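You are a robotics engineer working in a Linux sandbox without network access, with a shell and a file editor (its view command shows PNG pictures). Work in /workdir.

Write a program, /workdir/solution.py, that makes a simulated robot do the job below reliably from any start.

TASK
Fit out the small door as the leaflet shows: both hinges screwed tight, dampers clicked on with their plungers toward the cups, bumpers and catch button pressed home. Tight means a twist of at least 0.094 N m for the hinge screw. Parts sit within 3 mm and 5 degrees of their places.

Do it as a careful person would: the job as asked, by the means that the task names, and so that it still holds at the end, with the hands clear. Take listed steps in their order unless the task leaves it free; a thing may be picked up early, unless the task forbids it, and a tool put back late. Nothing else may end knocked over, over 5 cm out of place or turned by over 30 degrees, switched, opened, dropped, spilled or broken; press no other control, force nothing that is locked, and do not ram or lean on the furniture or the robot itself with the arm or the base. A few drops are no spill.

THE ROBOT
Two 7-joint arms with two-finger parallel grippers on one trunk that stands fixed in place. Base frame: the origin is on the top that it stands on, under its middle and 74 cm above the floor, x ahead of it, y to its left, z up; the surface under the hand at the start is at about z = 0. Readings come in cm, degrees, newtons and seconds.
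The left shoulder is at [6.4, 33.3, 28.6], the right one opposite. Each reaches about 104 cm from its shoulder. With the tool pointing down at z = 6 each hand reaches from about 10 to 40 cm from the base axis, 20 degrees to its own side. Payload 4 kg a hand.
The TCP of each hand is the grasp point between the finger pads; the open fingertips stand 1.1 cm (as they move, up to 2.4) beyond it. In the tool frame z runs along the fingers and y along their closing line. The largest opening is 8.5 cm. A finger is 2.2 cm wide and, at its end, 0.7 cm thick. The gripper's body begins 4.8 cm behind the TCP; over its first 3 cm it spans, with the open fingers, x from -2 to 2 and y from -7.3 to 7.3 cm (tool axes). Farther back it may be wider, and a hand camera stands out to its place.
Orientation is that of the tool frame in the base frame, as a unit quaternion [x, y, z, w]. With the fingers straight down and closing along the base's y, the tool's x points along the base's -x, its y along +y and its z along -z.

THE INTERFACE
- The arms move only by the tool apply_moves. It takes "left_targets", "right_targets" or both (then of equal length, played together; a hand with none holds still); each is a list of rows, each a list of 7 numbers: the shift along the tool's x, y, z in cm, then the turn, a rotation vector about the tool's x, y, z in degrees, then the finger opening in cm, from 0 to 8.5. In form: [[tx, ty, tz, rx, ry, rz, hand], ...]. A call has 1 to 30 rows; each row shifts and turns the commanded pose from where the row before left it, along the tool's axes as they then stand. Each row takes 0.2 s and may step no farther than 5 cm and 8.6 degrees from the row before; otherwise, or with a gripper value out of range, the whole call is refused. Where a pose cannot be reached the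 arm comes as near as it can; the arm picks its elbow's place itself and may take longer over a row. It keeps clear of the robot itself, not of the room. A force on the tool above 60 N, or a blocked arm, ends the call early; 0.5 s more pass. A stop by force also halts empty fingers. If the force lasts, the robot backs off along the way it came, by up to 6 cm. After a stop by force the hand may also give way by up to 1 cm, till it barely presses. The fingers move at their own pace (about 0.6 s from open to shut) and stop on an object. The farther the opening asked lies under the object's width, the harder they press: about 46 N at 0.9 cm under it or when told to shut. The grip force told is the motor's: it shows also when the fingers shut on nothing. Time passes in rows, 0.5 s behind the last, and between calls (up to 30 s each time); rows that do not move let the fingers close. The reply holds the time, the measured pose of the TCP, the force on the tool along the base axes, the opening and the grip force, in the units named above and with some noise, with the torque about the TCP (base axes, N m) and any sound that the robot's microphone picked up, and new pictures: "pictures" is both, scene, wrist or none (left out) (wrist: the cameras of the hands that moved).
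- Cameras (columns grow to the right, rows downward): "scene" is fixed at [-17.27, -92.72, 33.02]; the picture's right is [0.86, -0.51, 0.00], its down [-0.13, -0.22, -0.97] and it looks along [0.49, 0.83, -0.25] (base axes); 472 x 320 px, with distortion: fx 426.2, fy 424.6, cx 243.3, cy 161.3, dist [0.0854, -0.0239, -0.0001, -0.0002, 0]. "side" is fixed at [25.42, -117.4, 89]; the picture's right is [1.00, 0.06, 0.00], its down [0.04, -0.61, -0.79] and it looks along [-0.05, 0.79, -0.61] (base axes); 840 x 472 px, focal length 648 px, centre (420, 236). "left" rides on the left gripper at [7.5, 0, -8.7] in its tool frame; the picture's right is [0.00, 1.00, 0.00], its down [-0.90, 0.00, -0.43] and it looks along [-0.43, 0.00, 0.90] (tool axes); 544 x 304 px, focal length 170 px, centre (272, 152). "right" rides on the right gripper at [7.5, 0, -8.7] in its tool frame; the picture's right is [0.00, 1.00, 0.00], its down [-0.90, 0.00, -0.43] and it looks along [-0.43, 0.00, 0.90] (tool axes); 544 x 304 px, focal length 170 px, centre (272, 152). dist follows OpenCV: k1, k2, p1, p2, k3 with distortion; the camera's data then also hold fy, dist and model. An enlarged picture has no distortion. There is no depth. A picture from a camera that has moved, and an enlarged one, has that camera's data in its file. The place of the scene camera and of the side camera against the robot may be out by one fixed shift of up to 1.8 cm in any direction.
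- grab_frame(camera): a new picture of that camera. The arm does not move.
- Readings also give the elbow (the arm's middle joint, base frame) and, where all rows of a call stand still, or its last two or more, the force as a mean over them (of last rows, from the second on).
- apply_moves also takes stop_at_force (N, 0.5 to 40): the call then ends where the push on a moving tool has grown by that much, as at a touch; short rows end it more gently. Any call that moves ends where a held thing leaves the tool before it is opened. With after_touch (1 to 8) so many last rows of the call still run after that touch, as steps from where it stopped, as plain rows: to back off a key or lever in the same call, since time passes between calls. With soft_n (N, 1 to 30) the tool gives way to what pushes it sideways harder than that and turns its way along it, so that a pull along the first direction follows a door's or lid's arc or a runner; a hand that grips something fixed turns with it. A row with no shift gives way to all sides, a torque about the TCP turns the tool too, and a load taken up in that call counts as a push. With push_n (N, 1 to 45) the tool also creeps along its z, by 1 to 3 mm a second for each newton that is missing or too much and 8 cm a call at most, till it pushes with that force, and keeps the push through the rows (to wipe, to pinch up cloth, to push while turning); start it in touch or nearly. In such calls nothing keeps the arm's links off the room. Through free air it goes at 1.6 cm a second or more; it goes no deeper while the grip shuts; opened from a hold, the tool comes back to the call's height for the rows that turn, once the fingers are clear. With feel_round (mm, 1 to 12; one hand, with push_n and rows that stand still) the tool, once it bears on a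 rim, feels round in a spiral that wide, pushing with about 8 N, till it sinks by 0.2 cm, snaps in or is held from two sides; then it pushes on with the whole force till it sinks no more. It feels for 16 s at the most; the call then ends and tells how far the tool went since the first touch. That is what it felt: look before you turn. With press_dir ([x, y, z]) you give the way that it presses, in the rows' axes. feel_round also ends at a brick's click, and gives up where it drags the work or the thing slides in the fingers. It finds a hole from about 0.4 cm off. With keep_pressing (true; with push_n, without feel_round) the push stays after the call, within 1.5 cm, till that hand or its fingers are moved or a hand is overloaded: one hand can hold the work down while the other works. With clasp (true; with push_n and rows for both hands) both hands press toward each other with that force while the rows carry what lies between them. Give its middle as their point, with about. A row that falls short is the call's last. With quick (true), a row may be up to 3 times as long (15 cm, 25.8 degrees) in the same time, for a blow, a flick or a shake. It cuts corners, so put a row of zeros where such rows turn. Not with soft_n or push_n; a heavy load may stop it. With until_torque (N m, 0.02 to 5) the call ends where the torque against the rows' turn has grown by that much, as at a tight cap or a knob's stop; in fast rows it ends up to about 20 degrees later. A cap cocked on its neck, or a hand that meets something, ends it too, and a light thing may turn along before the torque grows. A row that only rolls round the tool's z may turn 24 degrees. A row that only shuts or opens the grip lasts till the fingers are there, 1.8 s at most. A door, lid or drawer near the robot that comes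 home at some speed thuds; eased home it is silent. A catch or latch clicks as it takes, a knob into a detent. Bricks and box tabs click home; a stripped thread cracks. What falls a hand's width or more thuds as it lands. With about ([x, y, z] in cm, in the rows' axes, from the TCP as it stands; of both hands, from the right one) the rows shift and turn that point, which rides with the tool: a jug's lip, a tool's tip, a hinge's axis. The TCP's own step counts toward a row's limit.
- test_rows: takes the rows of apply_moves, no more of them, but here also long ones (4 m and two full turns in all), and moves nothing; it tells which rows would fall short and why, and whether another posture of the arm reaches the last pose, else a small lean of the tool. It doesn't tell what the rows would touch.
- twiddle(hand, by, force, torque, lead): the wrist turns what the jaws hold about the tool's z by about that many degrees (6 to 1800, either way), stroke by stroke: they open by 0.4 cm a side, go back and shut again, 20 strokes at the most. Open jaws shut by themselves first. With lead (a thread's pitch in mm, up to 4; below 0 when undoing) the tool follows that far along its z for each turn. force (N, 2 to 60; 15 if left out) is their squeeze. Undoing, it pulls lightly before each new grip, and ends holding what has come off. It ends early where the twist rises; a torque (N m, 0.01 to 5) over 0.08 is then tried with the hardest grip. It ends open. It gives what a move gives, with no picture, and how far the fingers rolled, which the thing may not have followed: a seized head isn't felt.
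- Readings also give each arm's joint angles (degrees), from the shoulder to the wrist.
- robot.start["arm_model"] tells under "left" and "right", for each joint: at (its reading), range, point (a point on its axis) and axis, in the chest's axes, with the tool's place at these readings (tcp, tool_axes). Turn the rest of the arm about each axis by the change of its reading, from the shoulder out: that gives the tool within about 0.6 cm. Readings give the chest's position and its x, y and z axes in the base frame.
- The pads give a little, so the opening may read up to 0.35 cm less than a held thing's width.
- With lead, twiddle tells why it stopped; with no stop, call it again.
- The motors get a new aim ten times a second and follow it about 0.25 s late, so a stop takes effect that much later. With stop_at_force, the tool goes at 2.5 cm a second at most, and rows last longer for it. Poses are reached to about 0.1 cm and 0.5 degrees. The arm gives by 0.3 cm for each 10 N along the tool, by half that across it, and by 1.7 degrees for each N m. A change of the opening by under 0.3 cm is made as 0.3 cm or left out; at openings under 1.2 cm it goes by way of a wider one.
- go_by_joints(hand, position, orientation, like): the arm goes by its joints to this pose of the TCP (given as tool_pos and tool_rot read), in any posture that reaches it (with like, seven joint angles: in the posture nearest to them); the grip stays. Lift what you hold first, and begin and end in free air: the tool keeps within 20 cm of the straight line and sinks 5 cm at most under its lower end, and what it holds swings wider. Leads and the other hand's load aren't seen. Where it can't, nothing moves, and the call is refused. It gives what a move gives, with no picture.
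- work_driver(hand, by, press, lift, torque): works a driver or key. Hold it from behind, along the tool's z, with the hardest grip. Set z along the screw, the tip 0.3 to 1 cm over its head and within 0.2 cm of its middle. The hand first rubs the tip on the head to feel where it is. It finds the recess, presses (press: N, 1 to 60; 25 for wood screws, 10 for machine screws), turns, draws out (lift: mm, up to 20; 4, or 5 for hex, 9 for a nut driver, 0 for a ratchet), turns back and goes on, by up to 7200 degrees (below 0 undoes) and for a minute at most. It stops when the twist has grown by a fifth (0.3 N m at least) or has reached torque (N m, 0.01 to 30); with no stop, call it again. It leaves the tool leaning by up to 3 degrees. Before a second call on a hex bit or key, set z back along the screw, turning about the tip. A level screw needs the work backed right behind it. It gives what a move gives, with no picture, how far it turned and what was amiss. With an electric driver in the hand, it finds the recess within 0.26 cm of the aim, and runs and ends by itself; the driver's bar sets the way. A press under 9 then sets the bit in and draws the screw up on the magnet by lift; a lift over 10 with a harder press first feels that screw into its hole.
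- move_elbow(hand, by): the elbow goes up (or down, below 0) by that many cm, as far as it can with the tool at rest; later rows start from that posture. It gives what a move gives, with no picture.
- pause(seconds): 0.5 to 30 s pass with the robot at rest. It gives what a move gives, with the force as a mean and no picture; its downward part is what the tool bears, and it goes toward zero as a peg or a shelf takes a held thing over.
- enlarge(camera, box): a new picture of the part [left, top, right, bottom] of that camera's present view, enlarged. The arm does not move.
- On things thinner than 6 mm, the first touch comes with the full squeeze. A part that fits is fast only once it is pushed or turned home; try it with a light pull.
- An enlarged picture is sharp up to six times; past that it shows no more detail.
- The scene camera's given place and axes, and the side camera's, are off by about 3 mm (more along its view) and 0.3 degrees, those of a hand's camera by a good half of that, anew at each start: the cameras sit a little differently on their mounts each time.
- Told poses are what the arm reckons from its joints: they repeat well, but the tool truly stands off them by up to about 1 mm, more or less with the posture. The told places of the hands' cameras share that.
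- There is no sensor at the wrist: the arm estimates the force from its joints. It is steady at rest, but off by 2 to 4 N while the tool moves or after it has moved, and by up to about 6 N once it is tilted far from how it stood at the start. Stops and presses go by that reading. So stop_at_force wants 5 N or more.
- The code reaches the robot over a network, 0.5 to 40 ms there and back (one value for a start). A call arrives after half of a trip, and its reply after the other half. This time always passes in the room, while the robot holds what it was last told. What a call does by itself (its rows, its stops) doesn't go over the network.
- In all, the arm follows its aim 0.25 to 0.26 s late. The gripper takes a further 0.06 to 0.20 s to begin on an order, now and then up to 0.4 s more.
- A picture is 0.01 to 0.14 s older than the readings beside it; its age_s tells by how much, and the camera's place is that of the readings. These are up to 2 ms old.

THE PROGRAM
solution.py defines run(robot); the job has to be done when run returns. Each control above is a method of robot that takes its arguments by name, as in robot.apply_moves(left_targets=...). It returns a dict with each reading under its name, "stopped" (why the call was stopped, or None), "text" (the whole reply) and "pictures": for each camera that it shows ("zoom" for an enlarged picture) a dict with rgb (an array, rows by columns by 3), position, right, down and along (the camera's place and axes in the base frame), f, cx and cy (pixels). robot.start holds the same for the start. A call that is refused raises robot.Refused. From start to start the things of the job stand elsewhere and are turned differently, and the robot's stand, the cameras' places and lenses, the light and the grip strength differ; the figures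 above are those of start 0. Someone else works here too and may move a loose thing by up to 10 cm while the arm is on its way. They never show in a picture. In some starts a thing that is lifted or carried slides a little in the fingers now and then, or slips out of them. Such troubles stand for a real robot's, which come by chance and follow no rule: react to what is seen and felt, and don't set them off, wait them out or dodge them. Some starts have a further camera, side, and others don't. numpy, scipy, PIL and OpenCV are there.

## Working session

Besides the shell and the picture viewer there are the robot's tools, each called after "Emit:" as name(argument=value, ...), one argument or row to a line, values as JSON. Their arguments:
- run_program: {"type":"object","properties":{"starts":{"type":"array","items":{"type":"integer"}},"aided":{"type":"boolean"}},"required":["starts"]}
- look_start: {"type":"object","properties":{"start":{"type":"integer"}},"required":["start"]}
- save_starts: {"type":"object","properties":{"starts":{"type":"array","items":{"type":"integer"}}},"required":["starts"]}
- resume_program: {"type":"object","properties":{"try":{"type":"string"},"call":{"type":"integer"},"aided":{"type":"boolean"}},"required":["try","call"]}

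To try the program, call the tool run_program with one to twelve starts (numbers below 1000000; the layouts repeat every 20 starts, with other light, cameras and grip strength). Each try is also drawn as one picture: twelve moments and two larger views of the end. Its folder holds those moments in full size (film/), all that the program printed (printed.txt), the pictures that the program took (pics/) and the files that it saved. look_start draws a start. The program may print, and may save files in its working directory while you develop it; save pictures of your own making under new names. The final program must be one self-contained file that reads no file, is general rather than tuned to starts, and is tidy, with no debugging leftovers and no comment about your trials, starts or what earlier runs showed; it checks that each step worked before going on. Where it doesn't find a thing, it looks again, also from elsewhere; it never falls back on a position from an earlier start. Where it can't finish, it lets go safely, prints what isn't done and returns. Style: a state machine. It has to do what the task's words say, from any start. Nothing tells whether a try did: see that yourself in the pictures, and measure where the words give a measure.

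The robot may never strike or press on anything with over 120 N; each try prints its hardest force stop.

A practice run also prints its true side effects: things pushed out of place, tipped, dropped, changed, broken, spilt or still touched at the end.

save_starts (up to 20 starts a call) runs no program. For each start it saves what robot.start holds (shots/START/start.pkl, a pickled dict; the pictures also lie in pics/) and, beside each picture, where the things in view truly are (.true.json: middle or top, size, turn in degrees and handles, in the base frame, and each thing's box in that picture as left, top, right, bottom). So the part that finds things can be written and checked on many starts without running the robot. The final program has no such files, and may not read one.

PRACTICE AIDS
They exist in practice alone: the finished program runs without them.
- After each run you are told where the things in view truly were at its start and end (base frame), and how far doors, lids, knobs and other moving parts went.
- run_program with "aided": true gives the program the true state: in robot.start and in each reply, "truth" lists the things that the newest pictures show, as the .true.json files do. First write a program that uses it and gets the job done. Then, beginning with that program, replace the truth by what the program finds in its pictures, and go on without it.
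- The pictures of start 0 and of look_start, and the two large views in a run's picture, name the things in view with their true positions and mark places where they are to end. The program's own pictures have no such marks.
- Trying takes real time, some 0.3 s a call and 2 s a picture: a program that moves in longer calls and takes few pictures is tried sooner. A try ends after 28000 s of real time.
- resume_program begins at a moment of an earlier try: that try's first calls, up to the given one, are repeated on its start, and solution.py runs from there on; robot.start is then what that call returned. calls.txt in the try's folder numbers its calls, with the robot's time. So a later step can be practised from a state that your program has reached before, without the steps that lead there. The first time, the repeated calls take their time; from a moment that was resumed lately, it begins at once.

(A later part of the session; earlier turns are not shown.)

View /workdir/view/a.png

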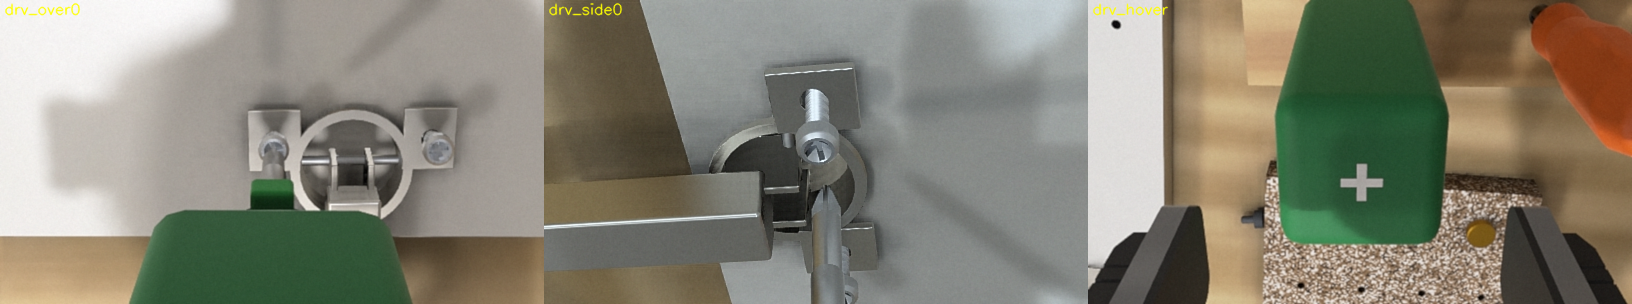

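```bash
cd /workdir; ls; ls runs; cat src/a_core.py src/b_arm.py
```

```text
pics
runs
shots
solution.py
src
start0
tools
view
002_start1
003_start1
004_start1
005_start0
006_start17
007_start17
008_start2
008_start3
008_start4
009_start17
010_start17
"""Fits out the small door: hinges, screws, dampers, bumpers and catch button.

Lengths are in cm, angles in degrees and forces in N, all in the base frame unless said otherwise.
"""
import cv2
import numpy as np
from scipy import ndimage
from scipy.optimize import least_squares, minimize
from scipy.spatial.transform import Rotation

# ----------------------------------------------------------------------------- geometry

UP = np.array([0.0, 0.0, 1.0])
DOWN = np.diag([-1.0, 1.0, -1.0])      # fingers straight down, closing along y


def unit(v):
    v = np.asarray(v, float)
    return v / max(np.linalg.norm(v), 1e-9)


def turn(axis, degrees):
    """The matrix of a turn about a unit axis."""
    x, y, z = axis
    k = np.array([[0.0, -z, y], [z, 0.0, -x], [-y, x, 0.0]])
    a = np.radians(degrees)
    return np.eye(3) + np.sin(a) * k + (1.0 - np.cos(a)) * (k @ k)


def rot_x(degrees):
    return turn((1.0, 0.0, 0.0), degrees)


def rot_y(degrees):
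    return turn((0.0, 1.0, 0.0), degrees)


def rot_z(degrees):
    return turn((0.0, 0.0, 1.0), degrees)


def from_vector(v):
    return turn(unit(v), np.linalg.norm(v))


def to_vector(rot):
    return np.degrees(cv2.Rodrigues(np.ascontiguousarray(rot))[0].ravel())


def swing(a, b):
    """The rotation vector of the shortest turn that takes direction a to b."""
    c = np.cross(a, b)
    return unit(c) * np.degrees(np.arctan2(np.linalg.norm(c), np.dot(a, b)))


def wrap(degrees):
    return (degrees + 180.0) % 360.0 - 180.0


def heading(v):
    return float(np.degrees(np.arctan2(v[1], v[0])))


def level(degrees):
    """The level unit vector with this heading."""
    return rot_z(degrees)[:, 0]


def aim(yaw, pitch=0.0):
    """A tool orientation: the camera looks toward yaw, the fingers lean that way by pitch."""
    return rot_z(yaw) @ rot_y(-pitch) @ DOWN


class Pose:
    """A place and an orientation."""

    def __init__(self, pos, rot=np.eye(3)):
        self.pos, self.rot = np.array(pos, float), np.array(rot, float)

    def __matmul__(self, other):
        return Pose(self.at(other.pos), self.rot @ other.rot)

    def inverse(self):
        return Pose(-self.rot.T @ self.pos, self.rot.T)

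    def at(self, local):
        return np.asarray(local, float) @ self.rot.T + self.pos

    def local(self, points):
        return (np.asarray(points, float) - self.pos) @ self.rot

    def shifted(self, shift):
        return Pose(self.pos + shift, self.rot)

    def raised(self, height):
        return self.shifted(height * UP)

    def backed(self, distance):
        return self.shifted(-distance * self.rot[:, 2])

    @property
    def yaw(self):
        return heading(self.rot[:, 0])


def between(a, b, extra_turns=0, stride=4.0, twist=7.5):
    """Tool poses from a (left out) to b: place, lean and yaw each change evenly."""
    def lean_and_yaw(rot):
        lean = swing(-UP, rot[:, 2])
        return lean, heading(-(from_vector(-lean) @ rot)[:, 0])

    (lean_a, yaw_a), (lean_b, yaw_b) = lean_and_yaw(a.rot), lean_and_yaw(b.rot)
    yaw = wrap(yaw_b - yaw_a) + 360.0 * extra_turns
    angle = np.hypot(yaw, np.linalg.norm(lean_b - lean_a)) + 0.3 * np.linalg.norm(lean_b - lean_a)
    angle += abs(yaw) * 0.1 * min(1.0, np.linalg.norm(lean_b - lean_a) / 30.0)
    count = int(np.ceil(max(np.linalg.norm(b.pos - a.pos) / stride, angle / twist, 1e-6)))
    return [Pose(a.pos + s * (b.pos - a.pos),
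                 from_vector(lean_a + s * (lean_b - lean_a)) @ aim(yaw_a + s * yaw))
            for s in np.arange(1, count + 1) / count]


class Failed(Exception):
    """A step did not work."""


# ----------------------------------------------------------------------------- arms

class Kinematics:
    """The joints of one arm, to foresee what it can reach and which way its wrist must roll."""

    def __init__(self, model, chest):
        self.rest = np.array(model["at"])
        self.low, self.high = np.array(model["range"]).T
        self.points = chest.at(model["point"])
        self.axes = np.array([unit(chest.rot @ a) for a in model["axis"]])
        axes = Rotation.from_matrix(np.array(model["tool_axes"]).T).as_matrix()
        self.tool = chest @ Pose(model["tcp"], axes)
        self.shoulder = np.r_[self.points[0, :2], self.points[1, 2]]
        self.wrist_length = np.linalg.norm(self.points[5] - self.tool.pos)
        self.sense = -np.sign(self.axes[0, 2])

    def forward(self, joints):
        """The tool's pose and the Jacobian (cm and degrees, per degree)."""
        rot, shift = np.eye(3), np.zeros(3)
        points, axes = np.empty((7, 3)), np.empty((7, 3))
        for i in range(7):
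            points[i], axes[i] = rot @ self.points[i] + shift, rot @ self.axes[i]
            rot = rot @ turn(self.axes[i], joints[i] - self.rest[i])
            shift = points[i] - rot @ self.points[i]
        tool = Pose(shift, rot) @ self.tool
        return tool, np.vstack([np.radians(np.cross(axes, tool.pos - points)).T, axes.T])

    def follow(self, joints, poses, rounds=3):
        """The joints after tracking poses with the elbow up, and the least room to a limit."""
        joints, room = np.array(joints, float), np.inf
        for pose in poses:
            for _ in range(rounds):
                tool, jac = self.forward(joints)
                error = np.r_[pose.pos - tool.pos, to_vector(pose.rot @ tool.rot.T)]
                inverse = jac.T @ np.linalg.inv(jac @ jac.T + 1e-3 * np.eye(6))
                pull = -0.1 * np.clip(joints - np.clip(joints, self.low + 35, self.high - 35), -60, 60)
                pull[3] = 0.0
                pull[2] -= 0.06 * joints[2]
                step = inverse @ error + pull - inverse @ (jac @ pull)
                joints += step * min(1.0, 25.0 / np.abs(step).max())
            miss = np.linalg.norm(error[:3])
            room = min(room, np.min(joints - self.low), np.min(self.high - joints), 50.0 - 100.0 * miss)
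        return joints, room

    def solve(self, pose):
        """An elbow-up posture for a pose, and its least room to a joint's limit."""
        wrist = pose.pos - self.wrist_length * pose.rot[:, 2] - self.shoulder
        seed = np.array([-self.sense * heading(wrist), 20.0, 0.0, 100.0, 0.0, 60.0, 0.0])
        start = self.forward(seed)[0]
        joints, _ = self.follow(seed, between(start, pose, stride=10.0, twist=25.0), rounds=2)
        joints[6] = wrap(joints[6])
        return self.follow(self.follow(joints, [pose], rounds=8)[0], [pose], rounds=2)

    def spans(self, pose, margin=0.0):
        """Whether the wrist is neither too near the shoulder nor too far from it."""
        wrist = pose.pos - self.wrist_length * pose.rot[:, 2] - self.shoulder
        return 25.5 + margin < np.linalg.norm(wrist) < 71.0 - margin and np.linalg.norm(wrist[:2]) > 17.0


class Arm:
    """One arm with its newest readings and the pose that it was last told to take."""

    def __init__(self, robot, name):
        self.robot, self.name = robot, name
        start = robot.start
        chest = Pose(start["chest position"], np.array(start["chest axes"]).T)
        self.kin = Kinematics(start["arm_model"][name], chest)
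        self.reply = start
        self.opening = 8.5
        self.goal, self.free_moves = self.pose, 5

    def reading(self, key):
        return np.array(self.reply[f"{self.name}_{key}"], float)

    @property
    def pose(self):
        return Pose(self.reading("tool_pos"), Rotation.from_quat(self.reading("tool_rot")).as_matrix())

    @property
    def gap(self):
        return float(self.reading("finger_gap"))

    @property
    def force(self):
        return self.reading("ft_force")

    @property
    def joints(self):
        return self.reading("joint angles")

    def heard(self, word):
        return word in self.reply["text"].lower()

    def take(self, reply):
        """Takes the reply of a call that left the commanded pose unknown."""
        self.reply = reply
        self.goal, self.free_moves = self.pose, 0
        return reply

    def off(self, pose):
        """How far the tool is from a pose, as distance and angle."""
        step = self.pose.inverse() @ pose
        return np.linalg.norm(step.pos), np.linalg.norm(to_vector(step.rot))

    def rows(self, poses):
        rows, last = [], self.goal
        for pose in poses:
            step = last.inverse() @ pose
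            rows.append([*map(float, step.pos), *map(float, to_vector(step.rot)), self.opening])
            last = pose
        return rows

    def play(self, poses, **options):
        """Moves through poses; tells whether the last one was reached unhindered."""
        for first in range(0, len(poses), 30):
            part = poses[first:first + 30]
            self.reply = self.robot.apply_moves(**{f"{self.name}_targets": self.rows(part)}, **options)
            distance, angle = self.off(part[-1])
            if self.reply["stopped"] or "push_n" in options or distance > 0.8 or angle > 3.0:
                self.take(self.reply)
                return False
            self.goal = part[-1]
        return True

    def line(self, pose, stride=4.0, **options):
        return self.play(between(self.goal, pose, 0, stride), **options)

    def fly(self, poses, **options):
        """A move in free air. The joints stick a little, so only the mean error is taken out."""
        if not self.play(poses, **options):
            return False
        self.free_moves += 1
        error = self.goal.inverse() @ self.pose
        share = 1.0 / min(self.free_moves + 1, 8)
        self.goal = self.goal @ Pose(share * error.pos, from_vector(share * to_vector(error.rot)))
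        return True

    def hold_still(self, count=1, **options):
        return self.play([self.goal] * count, **options)

    def rest(self, seconds=0.5):
        self.reply = self.robot.pause(seconds=seconds)

    def grip(self, opening):
        self.opening = float(opening)
        self.hold_still()
        return self.gap

    def route(self, goals, stride=4.5, twist=8.0):
        """Poses through the goals, with the wrist rolling the way that its limit allows."""
        poses, last, joints = [], self.goal, self.joints
        for goal in goals:
            options = []
            for extra in (0, -1, 1):
                leg = between(last, goal, extra, stride, twist)
                if len(leg) * twist < 520:
                    end, _ = self.kin.follow(joints, between(last, goal, extra, 12.0, 24.0))
                    options.append((max(abs(end[6]), 160.0) + 0.01 * len(leg) * twist, extra, leg, end))
                    if abs(end[6]) < 160.0:
                        break
            _, _, leg, joints = min(options, key=lambda option: option[:2])
            poses, last = poses + leg, goal
        return poses
```

```bash
cd /workdir; cat src/c_eye.py src/d_door.py
```

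```text
# ----------------------------------------------------------------------------- the hand and its camera

CAMERA = Pose([7.5, 0.0, -8.7], np.array([[0.0, 1.0, 0.0], [-0.9027, 0.0, -0.4303], [-0.4303, 0.0, 0.9027]]).T)
PAD_HALF_WIDTH = 1.1


def fingertip(gap):
    """How far the fingertips stand beyond the TCP at an opening."""
    return 2.4 - 5.715 + np.sqrt(5.715 ** 2 - (gap / 2.0 - 0.55) ** 2)


def corners(xs, ys, zs):
    return np.array([[x, y, z] for x in xs for y in ys for z in zs], float)


def finger_blocks(gap):
    """The fingers and the gripper's body as convex blocks in the tool frame."""
    tip, half = fingertip(gap), gap / 2.0
    blocks = [corners((-2.0, 2.0), (-3.8, 3.8), (-4.8, -7.0))]
    for s in (-1.0, 1.0):
        blocks.append(corners((-1.1, 1.1), (s * half, s * (half + 0.75)), (tip, tip - 3.8)))
        blocks.append(corners((-0.8, 0.8), (s * (half + 0.7), s * (half + 1.5)), (tip - 0.55, tip - 4.0)))
        blocks.append(np.vstack([corners((-2.0, 2.0), (s * half, s * (half + 3.2)), (tip - 3.7, tip - 5.4)),
                                 corners((-2.0, 2.0), (s * 0.6, s * 7.2), (-7.0,))]))
    return blocks


class View:
    """A picture of a hand's camera."""

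    def __init__(self, picture, mount, gap):
        self.rgb = picture["rgb"]
        self.told = Pose(picture["position"], np.column_stack([picture[k] for k in ("right", "down", "along")]))
        self.camera = self.told @ mount
        self.tool = self.told @ CAMERA.inverse()
        self.f = picture["f"]
        self.centre = np.array([picture["cx"], picture["cy"]]) - 0.5
        self.gap = gap

    def pixels(self, points):
        local = self.camera.local(points)
        return self.centre + self.f * local[..., :2] / np.maximum(local[..., 2:], 1e-3)

    def rays(self, pixels):
        flat = (np.asarray(pixels, float) - self.centre) / self.f
        return np.concatenate([flat, np.ones(flat.shape[:-1] + (1,))], -1) @ self.camera.rot.T

    def on_plane(self, pixels, height):
        rays = self.rays(pixels)
        return self.camera.pos + rays * (height - self.camera.pos[2]) / rays[..., 2:]

    def scale(self, point):
        """Pixels to a cm at a point."""
        return self.f / self.camera.local(point)[2]

    def cover(self, blocks, grow=0):
        """Where convex blocks appear in the picture."""
        mask = np.zeros(self.rgb.shape[:2], np.uint8)
        for block in blocks:
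            hull = cv2.convexHull(np.clip(self.pixels(block) * 16, -3e5, 3e5).astype(np.int32))
            cv2.fillConvexPoly(mask, hull, 1, shift=4)
        return cv2.dilate(mask, disc(grow)) > 0 if grow else mask > 0

    def unhidden(self, margin=0.012):
        """Where the hand's own fingers are not in the way."""
        return ~self.cover([self.tool.at(b) for b in finger_blocks(self.gap)], int(margin * self.f))


def disc(radius):
    size = 2 * int(round(radius)) + 1
    return cv2.getStructuringElement(cv2.MORPH_ELLIPSE, (size, size))


class Plan:
    """A view laid onto a level plane: columns run along the base's x, rows along its y."""

    def __init__(self, view, height, centre, reach, step):
        self.view, self.height, self.step = view, height, step
        reach = np.broadcast_to(reach, 2)
        self.corner = np.asarray(centre, float)[:2] - reach
        columns, rows = (2 * reach / step).astype(int) + 1
        rot, offset = view.camera.rot, np.r_[self.corner, height] - view.camera.pos
        lens = np.array([[view.f, 0, view.centre[0]], [0, view.f, view.centre[1]], [0, 0, 1]])
        self.warp = lens @ np.column_stack([step * rot[0], step * rot[1], offset @ rot])
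        self.size = (int(columns), int(rows))
        self.rgb = self.lay(view.rgb.astype(np.float32), cv2.BORDER_REPLICATE)
        depth = np.add.outer(self.warp[2, 1] * np.arange(rows), self.warp[2, 0] * np.arange(columns))
        self.seen = (self.lay(view.unhidden().astype(np.float32)) > 0.99) & (depth + self.warp[2, 2] > 0)

    def lay(self, image, border=cv2.BORDER_CONSTANT):
        flags = cv2.INTER_LINEAR | cv2.WARP_INVERSE_MAP
        return cv2.warpPerspective(image, self.warp, self.size, flags=flags, borderMode=border)

    def point(self, column, row):
        return np.r_[self.corner + self.step * np.array([column, row]), self.height]


class Eye:
    """A hand's camera, with the error of its mount once that is known."""

    WIDTH, HEIGHT = 544, 304

    def __init__(self, arm):
        self.arm = arm
        self.focal = arm.robot.start["pictures"][arm.name]["f"]
        self.mount = Pose(np.zeros(3))

    @staticmethod
    def station(point, distance, rot, above=15.0):
        """The tool pose that sees a point from a distance, so many degrees above the picture's middle."""
        ray = rot @ CAMERA.rot @ rot_x(above)[:, 2]
        return Pose(np.asarray(point) - distance * ray - rot @ CAMERA.pos, rot)

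    def frame(self, pixel, zoom):
        size = np.array([self.WIDTH, self.HEIGHT], float)
        if zoom <= 1.0:
            picture = self.arm.robot.grab_frame(camera=self.arm.name)["pictures"][self.arm.name]
        else:
            low = np.clip(pixel - size / zoom / 2, 0, size - size / zoom)
            box = [float(v) for v in (*low, *(low + size / zoom))]
            picture = self.arm.robot.enlarge(camera=self.arm.name, box=box)["pictures"]["zoom"]
        return View(picture, self.mount, self.arm.gap)

    def look(self, points, margin=0.0):
        """A view enlarged to just hold some points and a margin round them."""
        local = (self.arm.pose @ CAMERA @ self.mount).local(np.atleast_2d(points))
        depth = np.maximum(local[:, 2:], 1.0)
        size = np.array([self.WIDTH, self.HEIGHT], float)
        pixels = size / 2 + self.focal * local[:, :2] / depth
        low = (pixels - self.focal * margin / depth).min(0)
        high = (pixels + self.focal * margin / depth).max(0)
        return self.frame((low + high) / 2, min(6.0, np.min(size / np.maximum(high - low, 1.0))))


# ----------------------------------------------------------------------------- the door

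DOOR_TOP = 1.9
DOOR_HALF = np.array([15.0, 11.3])
HINGE_SEATS = np.array([[-8.5, -8.1, 0.0], [8.5, -8.1, 0.0]])       # between each hinge's screw holes
SCREW_HOLES = np.array([[-10.9, -8.1, 0.0], [-6.1, -8.1, 0.0], [6.1, -8.1, 0.0], [10.9, -8.1, 0.0]])
BUMPER_HOLES = np.array([[-12.5, 9.3, 0.0], [12.5, 9.3, 0.0]])
BUTTON_HOLE = np.array([0.0, 9.3, 0.0])
DOOR_HOLES = np.vstack([SCREW_HOLES, BUMPER_HOLES, BUTTON_HOLE])
HOLE_RADIUS = 0.23


def grey(rgb):
    return np.asarray(rgb, np.float32).mean(2)


def find_holes(view, height, centre, reach):
    """Dark dots of a drilled hole's size on a plain light face."""
    plan = Plan(view, height, centre, reach, np.clip(0.7 / view.scale(np.r_[centre[:2], height]), 0.02, 0.06))
    light = grey(plan.rgb)
    radius = HOLE_RADIUS / plan.step
    ratio = light / np.maximum(cv2.morphologyEx(light, cv2.MORPH_CLOSE, disc(1.7 * radius)), 1.0)
    count, _, stats, centres = cv2.connectedComponentsWithStats(((ratio < 0.68) & plan.seen).astype(np.uint8))
    holes, half = [], int(2.2 * radius) + 1
    rows, columns = np.mgrid[-half:half + 1, -half:half + 1]
    for (_, _, width, tall, area), (column, row) in zip(stats[1:], centres[1:]):
        c, r = int(round(column)), int(round(row))
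        window = np.s_[max(r - half, 0):r + half + 1, max(c - half, 0):c + half + 1]
        if not 0.45 < area / (np.pi * radius ** 2) < 1.7 or max(width, tall) > 3.2 * radius \
                or ratio[window].shape != rows.shape or not plan.seen[window].all():
            continue
        away = np.hypot(columns + c - column, rows + r - row) / radius
        if np.percentile(ratio[window][(away > 1.6) & (away < 2.2)], 10) < 0.85:
            continue
        weight = np.clip((0.88 - ratio[window]) / 0.35, 0, 1) * (away < 1.6)
        holes.append(plan.point(c + (weight * columns).sum() / weight.sum(), r + (weight * rows).sum() / weight.sum()))
    return np.array(holes).reshape(-1, 3)


def fit_flat(model, seen):
    """The level pose that lays model points onto seen ones."""
    a, b = model - model.mean(0), seen - seen.mean(0)
    rot = rot_z(np.degrees(np.arctan2(np.sum(a[:, 0] * b[:, 1] - a[:, 1] * b[:, 0]), np.sum(a[:, :2] * b[:, :2]))))
    return Pose(seen.mean(0) - rot @ model.mean(0), rot)


def pair_up(expected, seen, within):
    """Indices of expected points and of the seen ones that lie near them."""
    if len(seen) == 0:
        return np.zeros(0, int), np.zeros(0, int)
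    apart = np.linalg.norm(expected[:, None, :2] - seen[None, :, :2], axis=2)
    found = np.nonzero(apart.min(1) < within)[0]
    return found, apart.argmin(1)[found]


def match_door(holes, least=5, within=0.4):
    """The door's pose from the pattern of its holes, or None."""
    best, best_score = None, least - 1.0
    spans = np.linalg.norm(holes[:, None] - holes[None], axis=2)
    for i in range(len(DOOR_HOLES)):
        for j in range(i):
            span = np.linalg.norm(DOOR_HOLES[i] - DOOR_HOLES[j])
            for pair in np.argwhere(np.abs(spans - span) < within) if span > 10 else ():
                guess = fit_flat(DOOR_HOLES[[i, j]], holes[pair])
                ours, theirs = pair_up(guess.at(DOOR_HOLES), holes, within)
                if len(ours) >= least and np.ptp(DOOR_HOLES[ours, 1]) > 1:
                    door = fit_flat(DOOR_HOLES[ours], holes[theirs])
                    score = len(ours) - np.linalg.norm(door.at(DOOR_HOLES[ours]) - holes[theirs], axis=1).mean()
                    if score > best_score:
                        best, best_score = door, score
    return best


def calibrate(views, door):
    """A camera's mount and the door's pose, from views of the door's holes out of several tool poses."""
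    sights = []
    for view in views:
        holes = find_holes(view, door.pos[2], door.pos, 19.0)
        ours, theirs = pair_up(door.at(DOOR_HOLES), holes, 0.9)
        if len(ours):
            sights.append((view, DOOR_HOLES[ours], view.pixels(holes[theirs])))
    if len(sights) < 3:
        raise Failed("too few views of the door's holes")

    def unpack(x):
        return Pose(x[:3], from_vector(x[3:6])), Pose(door.pos + x[6:9], rot_z(door.yaw + x[9]))

    def misses(x):
        mount, placed = unpack(x)
        out = [x[:3] / 0.2, x[3:6] / 0.25, x[8:9] / 0.15]
        for view, model, pixels in sights:
            view.camera = view.told @ mount
            out.append((view.on_plane(pixels, placed.pos[2]) - placed.at(model))[:, :2].ravel() / 0.015)
        return np.concatenate(out)

    fit = least_squares(misses, np.zeros(10), loss="soft_l1", f_scale=2.0)
    return (*unpack(fit.x), 0.015 * np.sqrt(np.mean(fit.fun[7:] ** 2)))
```

```bash
cd /workdir; cat tools/dbg.py tools/e5.py tools/e7.py tools/grid.py tools/truth.py
```

```text
import pickle, time
np.set_printoptions(precision=2, suppress=True, linewidth=160)
def save(name, pic):
    cv2.imwrite(name+'.png', pic['rgb'][..., ::-1]); pickle.dump(pic, open(name+'.pkl', 'wb'))
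def fixed_zoom(robot, cam, P, k, name):
    pic = robot.start['pictures'].get(cam) or robot.grab_frame(camera=cam)['pictures'][cam]
    H, W = pic['rgb'].shape[:2]
    d = np.asarray(P, float) - pic['position']; z = d @ pic['along']
    u, v = pic['cx'] + pic['f']*(d @ pic['right'])/z, pic['cy'] + pic['f']*(d @ pic['down'])/z
    w, h = W/k, H/k
    l = float(np.clip(u-w/2, 0, W-w)); t = float(np.clip(v-h/2, 0, H-h))
    save(name, robot.enlarge(camera=cam, box=[l, t, l+w, t+h])['pictures']['zoom'])
def go(A, *goals, **kw):
    poses = A.route(goals, 12, 22) if kw.get('quick') else A.route(goals)
    if not A.fly(poses, **kw):
        d, a = A.off(goals[-1]); print('  !', A.name, A.reply['stopped'], round(d,2), round(a,1), A.joints)
def truth(reply, name):
    t = reply.get('truth'); 
    if isinstance(t, dict): t = t.get('things', [x for v in t.values() if isinstance(v, dict) for x in v.get('things', [])])
    return [x for x in t if x['name'].startswith(name)]
def keep(name, view):
    cv2.imwrite(name+'.png', view.rgb[..., ::-1]); pickle.dump(view.__dict__ | dict(told=(view.told.pos, view.told.rot), camera=(view.camera.pos, view.camera.rot), tool=(view.tool.pos, view.tool.rot)), open(name+'.pkl', 'wb'))
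def say(A, tag):
    r = A.reply; extra = [l for l in r['text'].split('\n') if not any(l.startswith(k) for k in ('t:', 'chest', 'left_', 'right_', 'left joints', 'right joints', 'truth'))]
    print(tag, f"t={r['t']}", A.pose.pos, 'F', A.force, 'gap', A.gap, [e[:110] for e in extra] or '')
def calib(A, E, door, tag):
    views = []
    base = heading(door.pos - A.kin.shoulder)
    for k, (dy, pitch) in enumerate([(50, 0), (135, -25), (225, 0), (310, -10), (180, 25)]):
        go(A, E.station(door.pos, 29, aim(base + dy, pitch), 18)); A.rest()
        views.append(E.look(door.at(DOOR_HOLES), 1.0)); keep(f'{tag}{k}', views[-1])
    E.mount, d, rms = calibrate(views, door)
    print(tag, 'mount', E.mount.pos.round(3).tolist(), to_vector(E.mount.rot).round(3).tolist(), 'door', d.pos.round(3).tolist(), round(d.yaw, 3), 'rms', round(rms, 4))
    return d
def hinge_truth(t):
    rot = rot_z(t['yaw']-90) @ rot_y(t['tilt'])
    return Pose(np.array(t['centre']) - rot @ [3.45,0,0.12], rot)
def near_truth(reply, name, P):
    return min(truth(reply, name), key=lambda t: np.linalg.norm(np.array(t['centre'])-P))
def tsay(robot, name):
    r = robot.grab_frame(camera='side')
    print('   truth', [(t['centre'], t['yaw'], t['tilt']) for t in truth(r, name)])
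def setup17(robot):
    st = pickle.load(open('/workdir/shots/17/start.pkl','rb'))
    for k in ('arm_model','chest position','chest axes'): robot.start.setdefault(k, st[k])
    for c in ('left','right'): robot.start['pictures'].setdefault(c, st['pictures'][c])
    L, R = Arm(robot, 'left'), Arm(robot, 'right'); EL, ER = Eye(L), Eye(R)
    EL.mount = Pose([-0.112, -0.107, -0.29], from_vector([-0.072, -0.115, 0.196]))
    ER.mount = Pose([0.039, 0.166, -0.014], from_vector([0.208, -0.021, -0.147]))
    return L, R, EL, ER, Pose([31.296, -9.464, 1.848], rot_z(-93.379)), Pose([31.315, -9.551, 1.825], rot_z(-93.094))
def local_door(E, door, pts, name=None):
    E.arm.rest(); v = E.look(door.at(pts), 1.5)
    if name: keep(name, v)
    h = find_holes(v, door.pos[2], door.at(pts).mean(0), 6.0)
    a, b = pair_up(door.at(pts), h, 0.6)
    print('   holes off', (h[b]-door.at(pts)[a])[:, :2].round(3).tolist())
    return door.shifted((h[b]-door.at(pts)[a]).mean(0)) if len(a) else door

def lean_for(A, p, want=27.0):
    h = heading(A.kin.shoulder - np.asarray(p))
    for pitch in range(0, 60, 2):
        P = Pose(p, aim(h, pitch))
        if np.linalg.norm(P.pos - A.kin.wrist_length*P.rot[:,2] - A.kin.shoulder) > want: return h, pitch

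def run(robot):
    L, R, EL, ER, dl, dr = setup17(robot)
    hs = [hinge_truth(t) for t in truth(robot.start, 'soft-close')]
    screws = [np.array(t['centre']) for t in truth(robot.start, 'hinge screw') if t['tilt'] == 0]
    go(R, R.pose.raised(6), Pose([34,-50,32], aim(-180)), quick=True)
    for k, h in enumerate(hs):
        G = Pose([3.6, 0, 0.35+2.38], aim(0))     # camera on the cup's side
        L.opening = 3.5
        go(L, (h@G).raised(12), (h@G).raised(3), quick=True)
        go(L, h@G); L.grip(0.5); say(L,'gripped')
        L.line((h@G).backed(3), stride=1)
        seat = dl @ Pose(HINGE_SEATS[k]+[0,0,0.25], rot_z(-90))
        go(L, (h@G).raised(6), (seat@G).raised(6), (seat@G).raised(1.6))
        L.rest(); v = EL.look(seat.at([[0,0,0],[2,0,2]]), 2); keep(f'h{k}_over', v)
        for dz in (1.2,0.9,0.6,0.3,0.0,-0.2):
            L.line((seat@G).raised(dz), stride=0.2); print('   ', dz, L.pose.pos-(seat@G).pos, L.force)
        keep(f'h{k}_in', EL.look(seat.at([[0,0,0],[2,0,0]]), 2))
        L.grip(3.0); L.line(L.goal.raised(3)); L.rest()
        keep(f'h{k}_free', EL.look(seat.at([[0,0,0],[2,0,0]]), 2)); tsay(robot,'s')
        go(L, L.goal.raised(8))
    go(L, Pose([32,30,30], aim(90)), quick=True)
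    for k, s in enumerate(screws):
        h, pitch = lean_for(R, s+[0,0,2.5]); print(h, pitch)
        rot = aim(h, pitch); head = np.array([s[0], s[1], 2.85]); grip = np.array([0.5,0,2.4-0.25])
        P = Pose(head - rot@grip, rot)
        R.opening = 2.2
        go(R, P.backed(22), P.backed(3)); R.rest(); keep(f's{k}_hover', ER.look(s, 1.5))
        go(R, P); R.grip(0.0); R.line(P.raised(2.5), stride=0.5); say(R,'lifted')
        keep(f's{k}_held', ER.look(R.pose.at([0,0,2.8]), 1.5))
        hole = dr.at(SCREW_HOLES[2+k]); rot = aim(dr.yaw-90, pitch)
        Q = Pose(hole+[0,0,0.25+1.45]-rot@grip, rot)
        go(R, P.raised(6), Q.raised(6), Q.raised(0.4)); R.rest(); keep(f's{k}_over', ER.look(hole+[0,0,0.8], 1.5))
        for dz in (0.0,-0.2,-0.4,-0.6,-0.8,-1.0):
            R.line(Q.raised(dz), stride=0.1); print('   ', dz, R.pose.pos-Q.pos, R.force)
            if R.force[2] > 7: break
        keep(f's{k}_in', ER.look(hole+[0,0,0.8], 1.5))
        R.line(R.goal.raised(0.15)); R.grip(1.8); R.line(R.goal.raised(3)); R.rest(); keep(f's{k}_free', ER.look(hole+[0,0,0.8], 1.5)); tsay(robot,'hinge screw')
        go(R, R.goal.raised(8))

def run(robot):
    L, R, EL, ER, dl, dr = setup17(robot)
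    R.opening = R.gap; L.opening = L.gap
    rot = aim(-176)
    G = Pose([42.72,-35.66,20.3], rot)
    R.opening = 6.0
    go(R, R.goal.raised(14), Pose([34,-30,32],rot), G.raised(7)); R.rest(); keep('drv_hover', ER.look([42.7,-35.7,21], 4))
    go(R, G); R.grip(0.0); say(R,'gripped')
    R.line(G.raised(9), stride=1.5); say(R,'lifted')
    tip = np.array([0,0,20.3-0.6])
    for k, s in enumerate(([23.0,-15.28,3.67],[22.68,-20.1,3.62])):
        rot = aim(dr.yaw-90+90*k)
        Q = Pose(np.array(s)+[0,0,0.6]-rot@tip, rot)
        go(R, R.goal.raised(1), Q.raised(5), Q); R.rest(); print(R.joints)
        keep(f'drv_over{k}', ER.look(s, 2.5))
        go(L, EL.station(s, 22, aim(-100, 35), 20)); L.rest(); keep(f'drv_side{k}', EL.look(s, 2.0))
        R.take(robot.work_driver(hand='right', by=3600, press=(20,10)[k])); print(R.reply['text'][-500:]); say(R,'driven')
        keep(f'drv_done{k}', EL.look(s, 2.0))
        R.line(R.goal.raised(2)); tsay(robot,'hinge screw')
    go(L, Pose([32,25,25], aim(-100)))
    go(R, R.goal.raised(8), G.raised(9), G.raised(7.0)); R.rest(); keep('drv_back', ER.look([42.8,-35.6,7], 3))
    R.line(G, stride=1, stop_at_force=12); say(R,'back'); R.grip(6); R.line(R.goal.raised(8)); tsay(robot,'elec')
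import sys, cv2, numpy as np
out, cols = sys.argv[1], int(sys.argv[2])
ims=[]
for f in sys.argv[3:]:
    im=cv2.imread(f)
    if im is None: print('missing',f); continue
    im=im.copy(); cv2.putText(im,f.split('/')[-1][:-4],(4,14),0,0.5,(0,255,255),1,cv2.LINE_AA); ims.append(im)
h=max(i.shape[0] for i in ims); w=max(i.shape[1] for i in ims)
ims=[np.pad(i,((0,h-i.shape[0]),(0,w-i.shape[1]),(0,0))) for i in ims]
while len(ims)%cols: ims.append(np.zeros_like(ims[0]))
cv2.imwrite(out,np.vstack([np.hstack(ims[i:i+cols]) for i in range(0,len(ims),cols)]))
import json,glob,pickle,sys
def things(n):
    out=[]
    for c in ['scene','side','left','right']:
        try: t=json.load(open(f'shots/{n}/pics/000_{c}.true.json'))
        except Exception: continue
        for x in t['things']:
            if not any(o['name']==x['name'] and o['centre']==x['centre'] for o in out): out.append(x)
    return out
if __name__=='__main__':
  for n in range(20):
    s=pickle.load(open(f'shots/{n}/start.pkl','rb'))
    print('---',n,list(s['pictures']),s['left_tool_pos'],s['right_tool_pos'])
    d={}
    for x in things(n):
        if 'size' in x: d.setdefault(x['name'],[]).append(f"{x['centre']} y{x['yaw']:.0f} t{x['tilt']}"+(f" {x['size']}" if 'door' in x['name'] else ''))
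        elif 'way' in x['name']: d['bar']=[x['now']]
    for k,v in d.items(): print('  ',k[:14],*v,sep=' | ')
```

```bash
cd /workdir; ls runs/010_start17; cat runs/010_start17/printed.txt | tail -20; python tools/grid.py view/a.png 2 runs/010_start17/drv_hover.png runs/010_start17/drv_over0.png runs/010_start17/drv_side0.png; python tools/truth.py | head -60
```

```text
calls.txt
drv_hover.pkl
drv_hover.png
drv_over0.pkl
drv_over0.png
drv_side0.pkl
drv_side0.png
film
film.png
pics
printed.txt
solution.py
gripped t=92.0 [ 42.72 -35.56  20.27] F [-0.6 -2.  -1.1] gap 4.2 
lifted t=93.9 [ 42.78 -35.64  29.34] F [ 0.  -1.1 -3.3] gap 4.2 
[-47.7 -19.3 -71.9 121.9 -20.   65.8 -17.5]
Traceback (most recent call last):
  File "solution.py", line 604, in run
    R.take(robot.work_driver(hand='right', by=3600, press=(20,10)[k])); print(R.reply['text'][-500:]); say(R,'driven')
           ~~~~~~~~~~~~~~~~~^^^^^^^^^^^^^^^^^^^^^^^^^^^^^^^^^^^^^^^^^
Refused: null is not a number from 0 to 20
--- 0 ['scene', 'right', 'left', 'side'] [45.27, -8.16, 27.28] [43.32, -45.3, 25.64]
   | small door | [30.7, -7.3, 1.0] y90 t0 [30.0, 22.6, 1.9]
   | soft-close hin | [37.8, 22.1, 2.4] y-90 t3 | [37.8, 13.7, 2.4] y-90 t3
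   | clip-on damper | [27.8, 22.1, 3.7] y-90 t0 | [27.8, 13.7, 3.7] y-90 t0
   | hinge screw | [23.5, -31.5, 2.3] y-90 t0 | [21.0, -51.3, 0.3] y180 t80 | [16.1, -40.6, 0.3] y175 t80 | [17.2, -44.6, 0.3] y119 t80
   | push-in bumper | [28.1, -47.3, 0.6] y173 t90 | [26.9, -28.1, 0.6] y-40 t90
   | catch button | [28.8, -42.5, 2.3] y-90 t0
   | electric cross | [42.9, -37.7, 15.9] y-104 t1
   | cross screwdri | [41.0, -46.0, 10.1] y-104 t1
   | bar | 0.5
--- 1 ['scene', 'right', 'left', 'side'] [53.83, 7.63, 28.75] [41.14, -35.5, 30.35]
   | small door | [31.0, -2.8, 1.0] y-89 t0 [30.0, 22.6, 1.9]
   | soft-close hin | [42.4, 30.7, 2.2] y-48 t12 | [34.7, 18.8, 2.4] y-92 t3
   | clip-on damper | [25.0, 27.6, 3.7] y-92 t0 | [24.7, 19.3, 3.7] y-92 t0
   | hinge screw | [21.3, -43.7, 0.3] y118 t80 | [16.5, -33.9, 0.3] y114 t80 | [17.6, -43.7, 0.3] y29 t80 | [18.5, -29.5, 0.3] y-127 t80
   | push-in bumper | [29.1, -23.0, 0.6] y47 t90 | [32.9, -24.3, 0.6] y95 t90
   | catch button | [36.6, -31.4, 0.6] y100 t52
   | electric cross | [41.5, -32.5, 15.9] y-72 t1
   | cross screwdri | [44.3, -40.6, 10.1] y-72 t1
   | bar | 0.5
   | door leaflet | [61.3, -2.5, 13.3] y-89 t0 [42.0, 19.3, 26.5]
--- 2 ['scene', 'right', 'left', 'side'] [54.24, 3.52, 34.2] [44.29, -31.57, 27.25]
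   | small door | [28.5, -0.7, 1.0] y-96 t0 [30.0, 22.6, 1.9]
   | soft-close hin | [42.2, 35.5, 2.4] y-88 t3 | [42.5, 27.1, 2.4] y-88 t3
   | clip-on damper | [32.2, 35.3, 3.7] y-88 t0 | [32.4, 26.9, 3.7] y-88 t0
   | hinge screw | [17.7, -26.7, 0.3] y71 t80 | [22.8, -42.9, 0.3] y-99 t80 | [19.2, -30.0, 0.3] y28 t80 | [24.1, -38.5, 0.3] y-159 t80
   | push-in bumper | [32.6, -29.0, 0.6] y-84 t90 | [28.8, -27.5, 2.3] y-90 t0
   | catch button | [28.8, -32.5, 2.3] y-90 t0
   | electric cross | [42.6, -26.0, 15.9] y-85 t1
   | cross screwdri | [43.4, -34.5, 10.1] y-85 t1
   | bar | 0.5
--- 3 ['scene', 'right', 'left', 'side'] [44.49, 11.7, 27.35] [41.89, -19.08, 31.98]
   | small door | [27.3, -0.6, 1.0] y-92 t0 [30.0, 22.6, 1.9]
   | soft-close hin | [36.4, 31.8, 2.4] y-106 t3 | [34.2, 23.7, 2.4] y-106 t3
   | clip-on damper | [26.8, 34.5, 3.7] y-106 t0 | [24.5, 26.4, 3.7] y-106 t0
   | hinge screw | [15.6, -22.5, 0.3] y-125 t80 | [17.7, -26.0, 0.3] y-85 t80 | [17.3, -34.0, 0.3] y83 t80 | [20.5, -37.1, 0.3] y65 t80
   | push-in bumper | [32.9, -23.5, 0.6] y-103 t90 | [28.8, -27.5, 2.3] y-90 t0
   | catch button | [28.8, -32.5, 2.3] y-90 t0
   | electric cross | [42.9, -26.6, 15.9] y-80 t1
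   | bar | 0.5
   | cross screwdri | [44.4, -35.0, 10.1] y-80 t1
--- 4 ['scene', 'right', 'left', 'side'] [44.67, 10.92, 30.8] [48.41, -24.7, 31.46]
   | small door | [25.7, 5.6, 1.0] y-174 t0 [30.0, 22.6, 1.9]
   | soft-close hin | [30.5, 36.8, 2.4] y-86 t3 | [31.1, 28.4, 2.4] y-86 t3
   | clip-on damper | [20.5, 36.1, 3.7] y-86 t0 | [21.1, 27.7, 3.7] y-86 t0
   | hinge screw | [12.3, -18.8, 0.3] y90 t80 | [20.3, -36.5, 0.3] y-55 t80 | [13.9, -34.0, 0.3] y52 t80 | [18.6, -33.4, 0.3] y-67 t80
   | push-in bumper | [27.8, -21.0, 0.6] y10 t90 | [14.0, -15.1, 0.6] y2 t90
   | catch button | [29.6, -29.8, 0.8] y11 t180
   | electric cross | [34.8, -19.8, 15.9] y-93 t1
   | cross screwdri | [34.5, -28.3, 10.1] y-93 t1
   | bar | 0.5
   | door leaflet | [56.0, 5.6, 13.3] y-86 t0 [42.0, 19.3, 26.5]
--- 5 ['scene', 'right', 'left', 'side'] [44.91, 9.64, 28.05] [45.99, -28.99, 34.61]
   | small door | [36.2, -1.8, 1.0] y-90 t0 [30.0, 22.6, 1.9]
   | soft-close hin | [42.9, 33.4, 2.2] y-115 t3 | [33.7, 25.9, 2.4] y-107 t3
   | clip-on damper | [26.6, 36.9, 3.7] y-107 t0 | [24.1, 28.9, 3.7] y-107 t0
   | hinge screw | [17.4, -33.5, 0.3] y75 t80 | [21.1, -37.8, 0.3] y-71 t80 | [22.5, -41.8, 0.3] y-24 t80 | [18.7, -25.0, 0.3] y69 t80
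   | push-in bumper | [32.4, -26.3, 0.6] y171 t90 | [20.0, -18.7, 0.6] y-127 t90
   | catch button | [27.7, -39.2, 0.8] y-148 t180
   | electric cross | [44.6, -24.4, 15.9] y-104 t1
```

View /workdir/view/a.png

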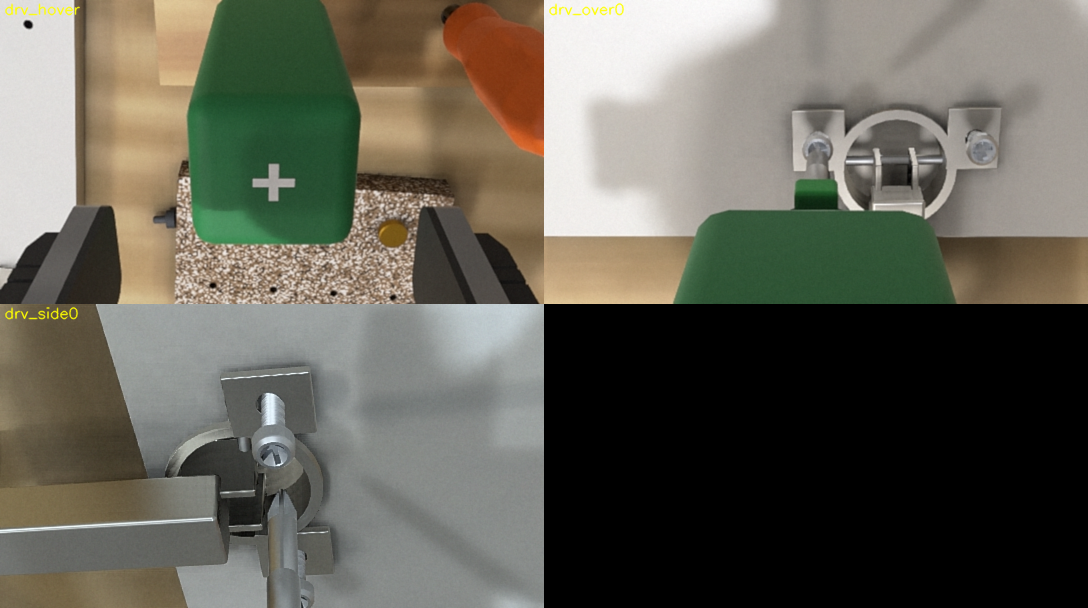

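```bash
cd /workdir; python - <<'E'
s=open('tools/e7.py').read()
s=s.replace("tip = np.array([0,0,20.3-0.6])","tip = np.array([0,0.55,20.3-0.6])")
s=s.replace("robot.work_driver(hand='right', by=3600, press=(20,10)[k])","robot.work_driver(hand='right', by=3600, press=(20,10)[k], lift=4, torque=0.3)")
open('tools/e7.py','w').write(s)
E
cat src/[a-d]_*.py tools/dbg.py tools/e7.py > solution.py
```

```text
(no output)
```

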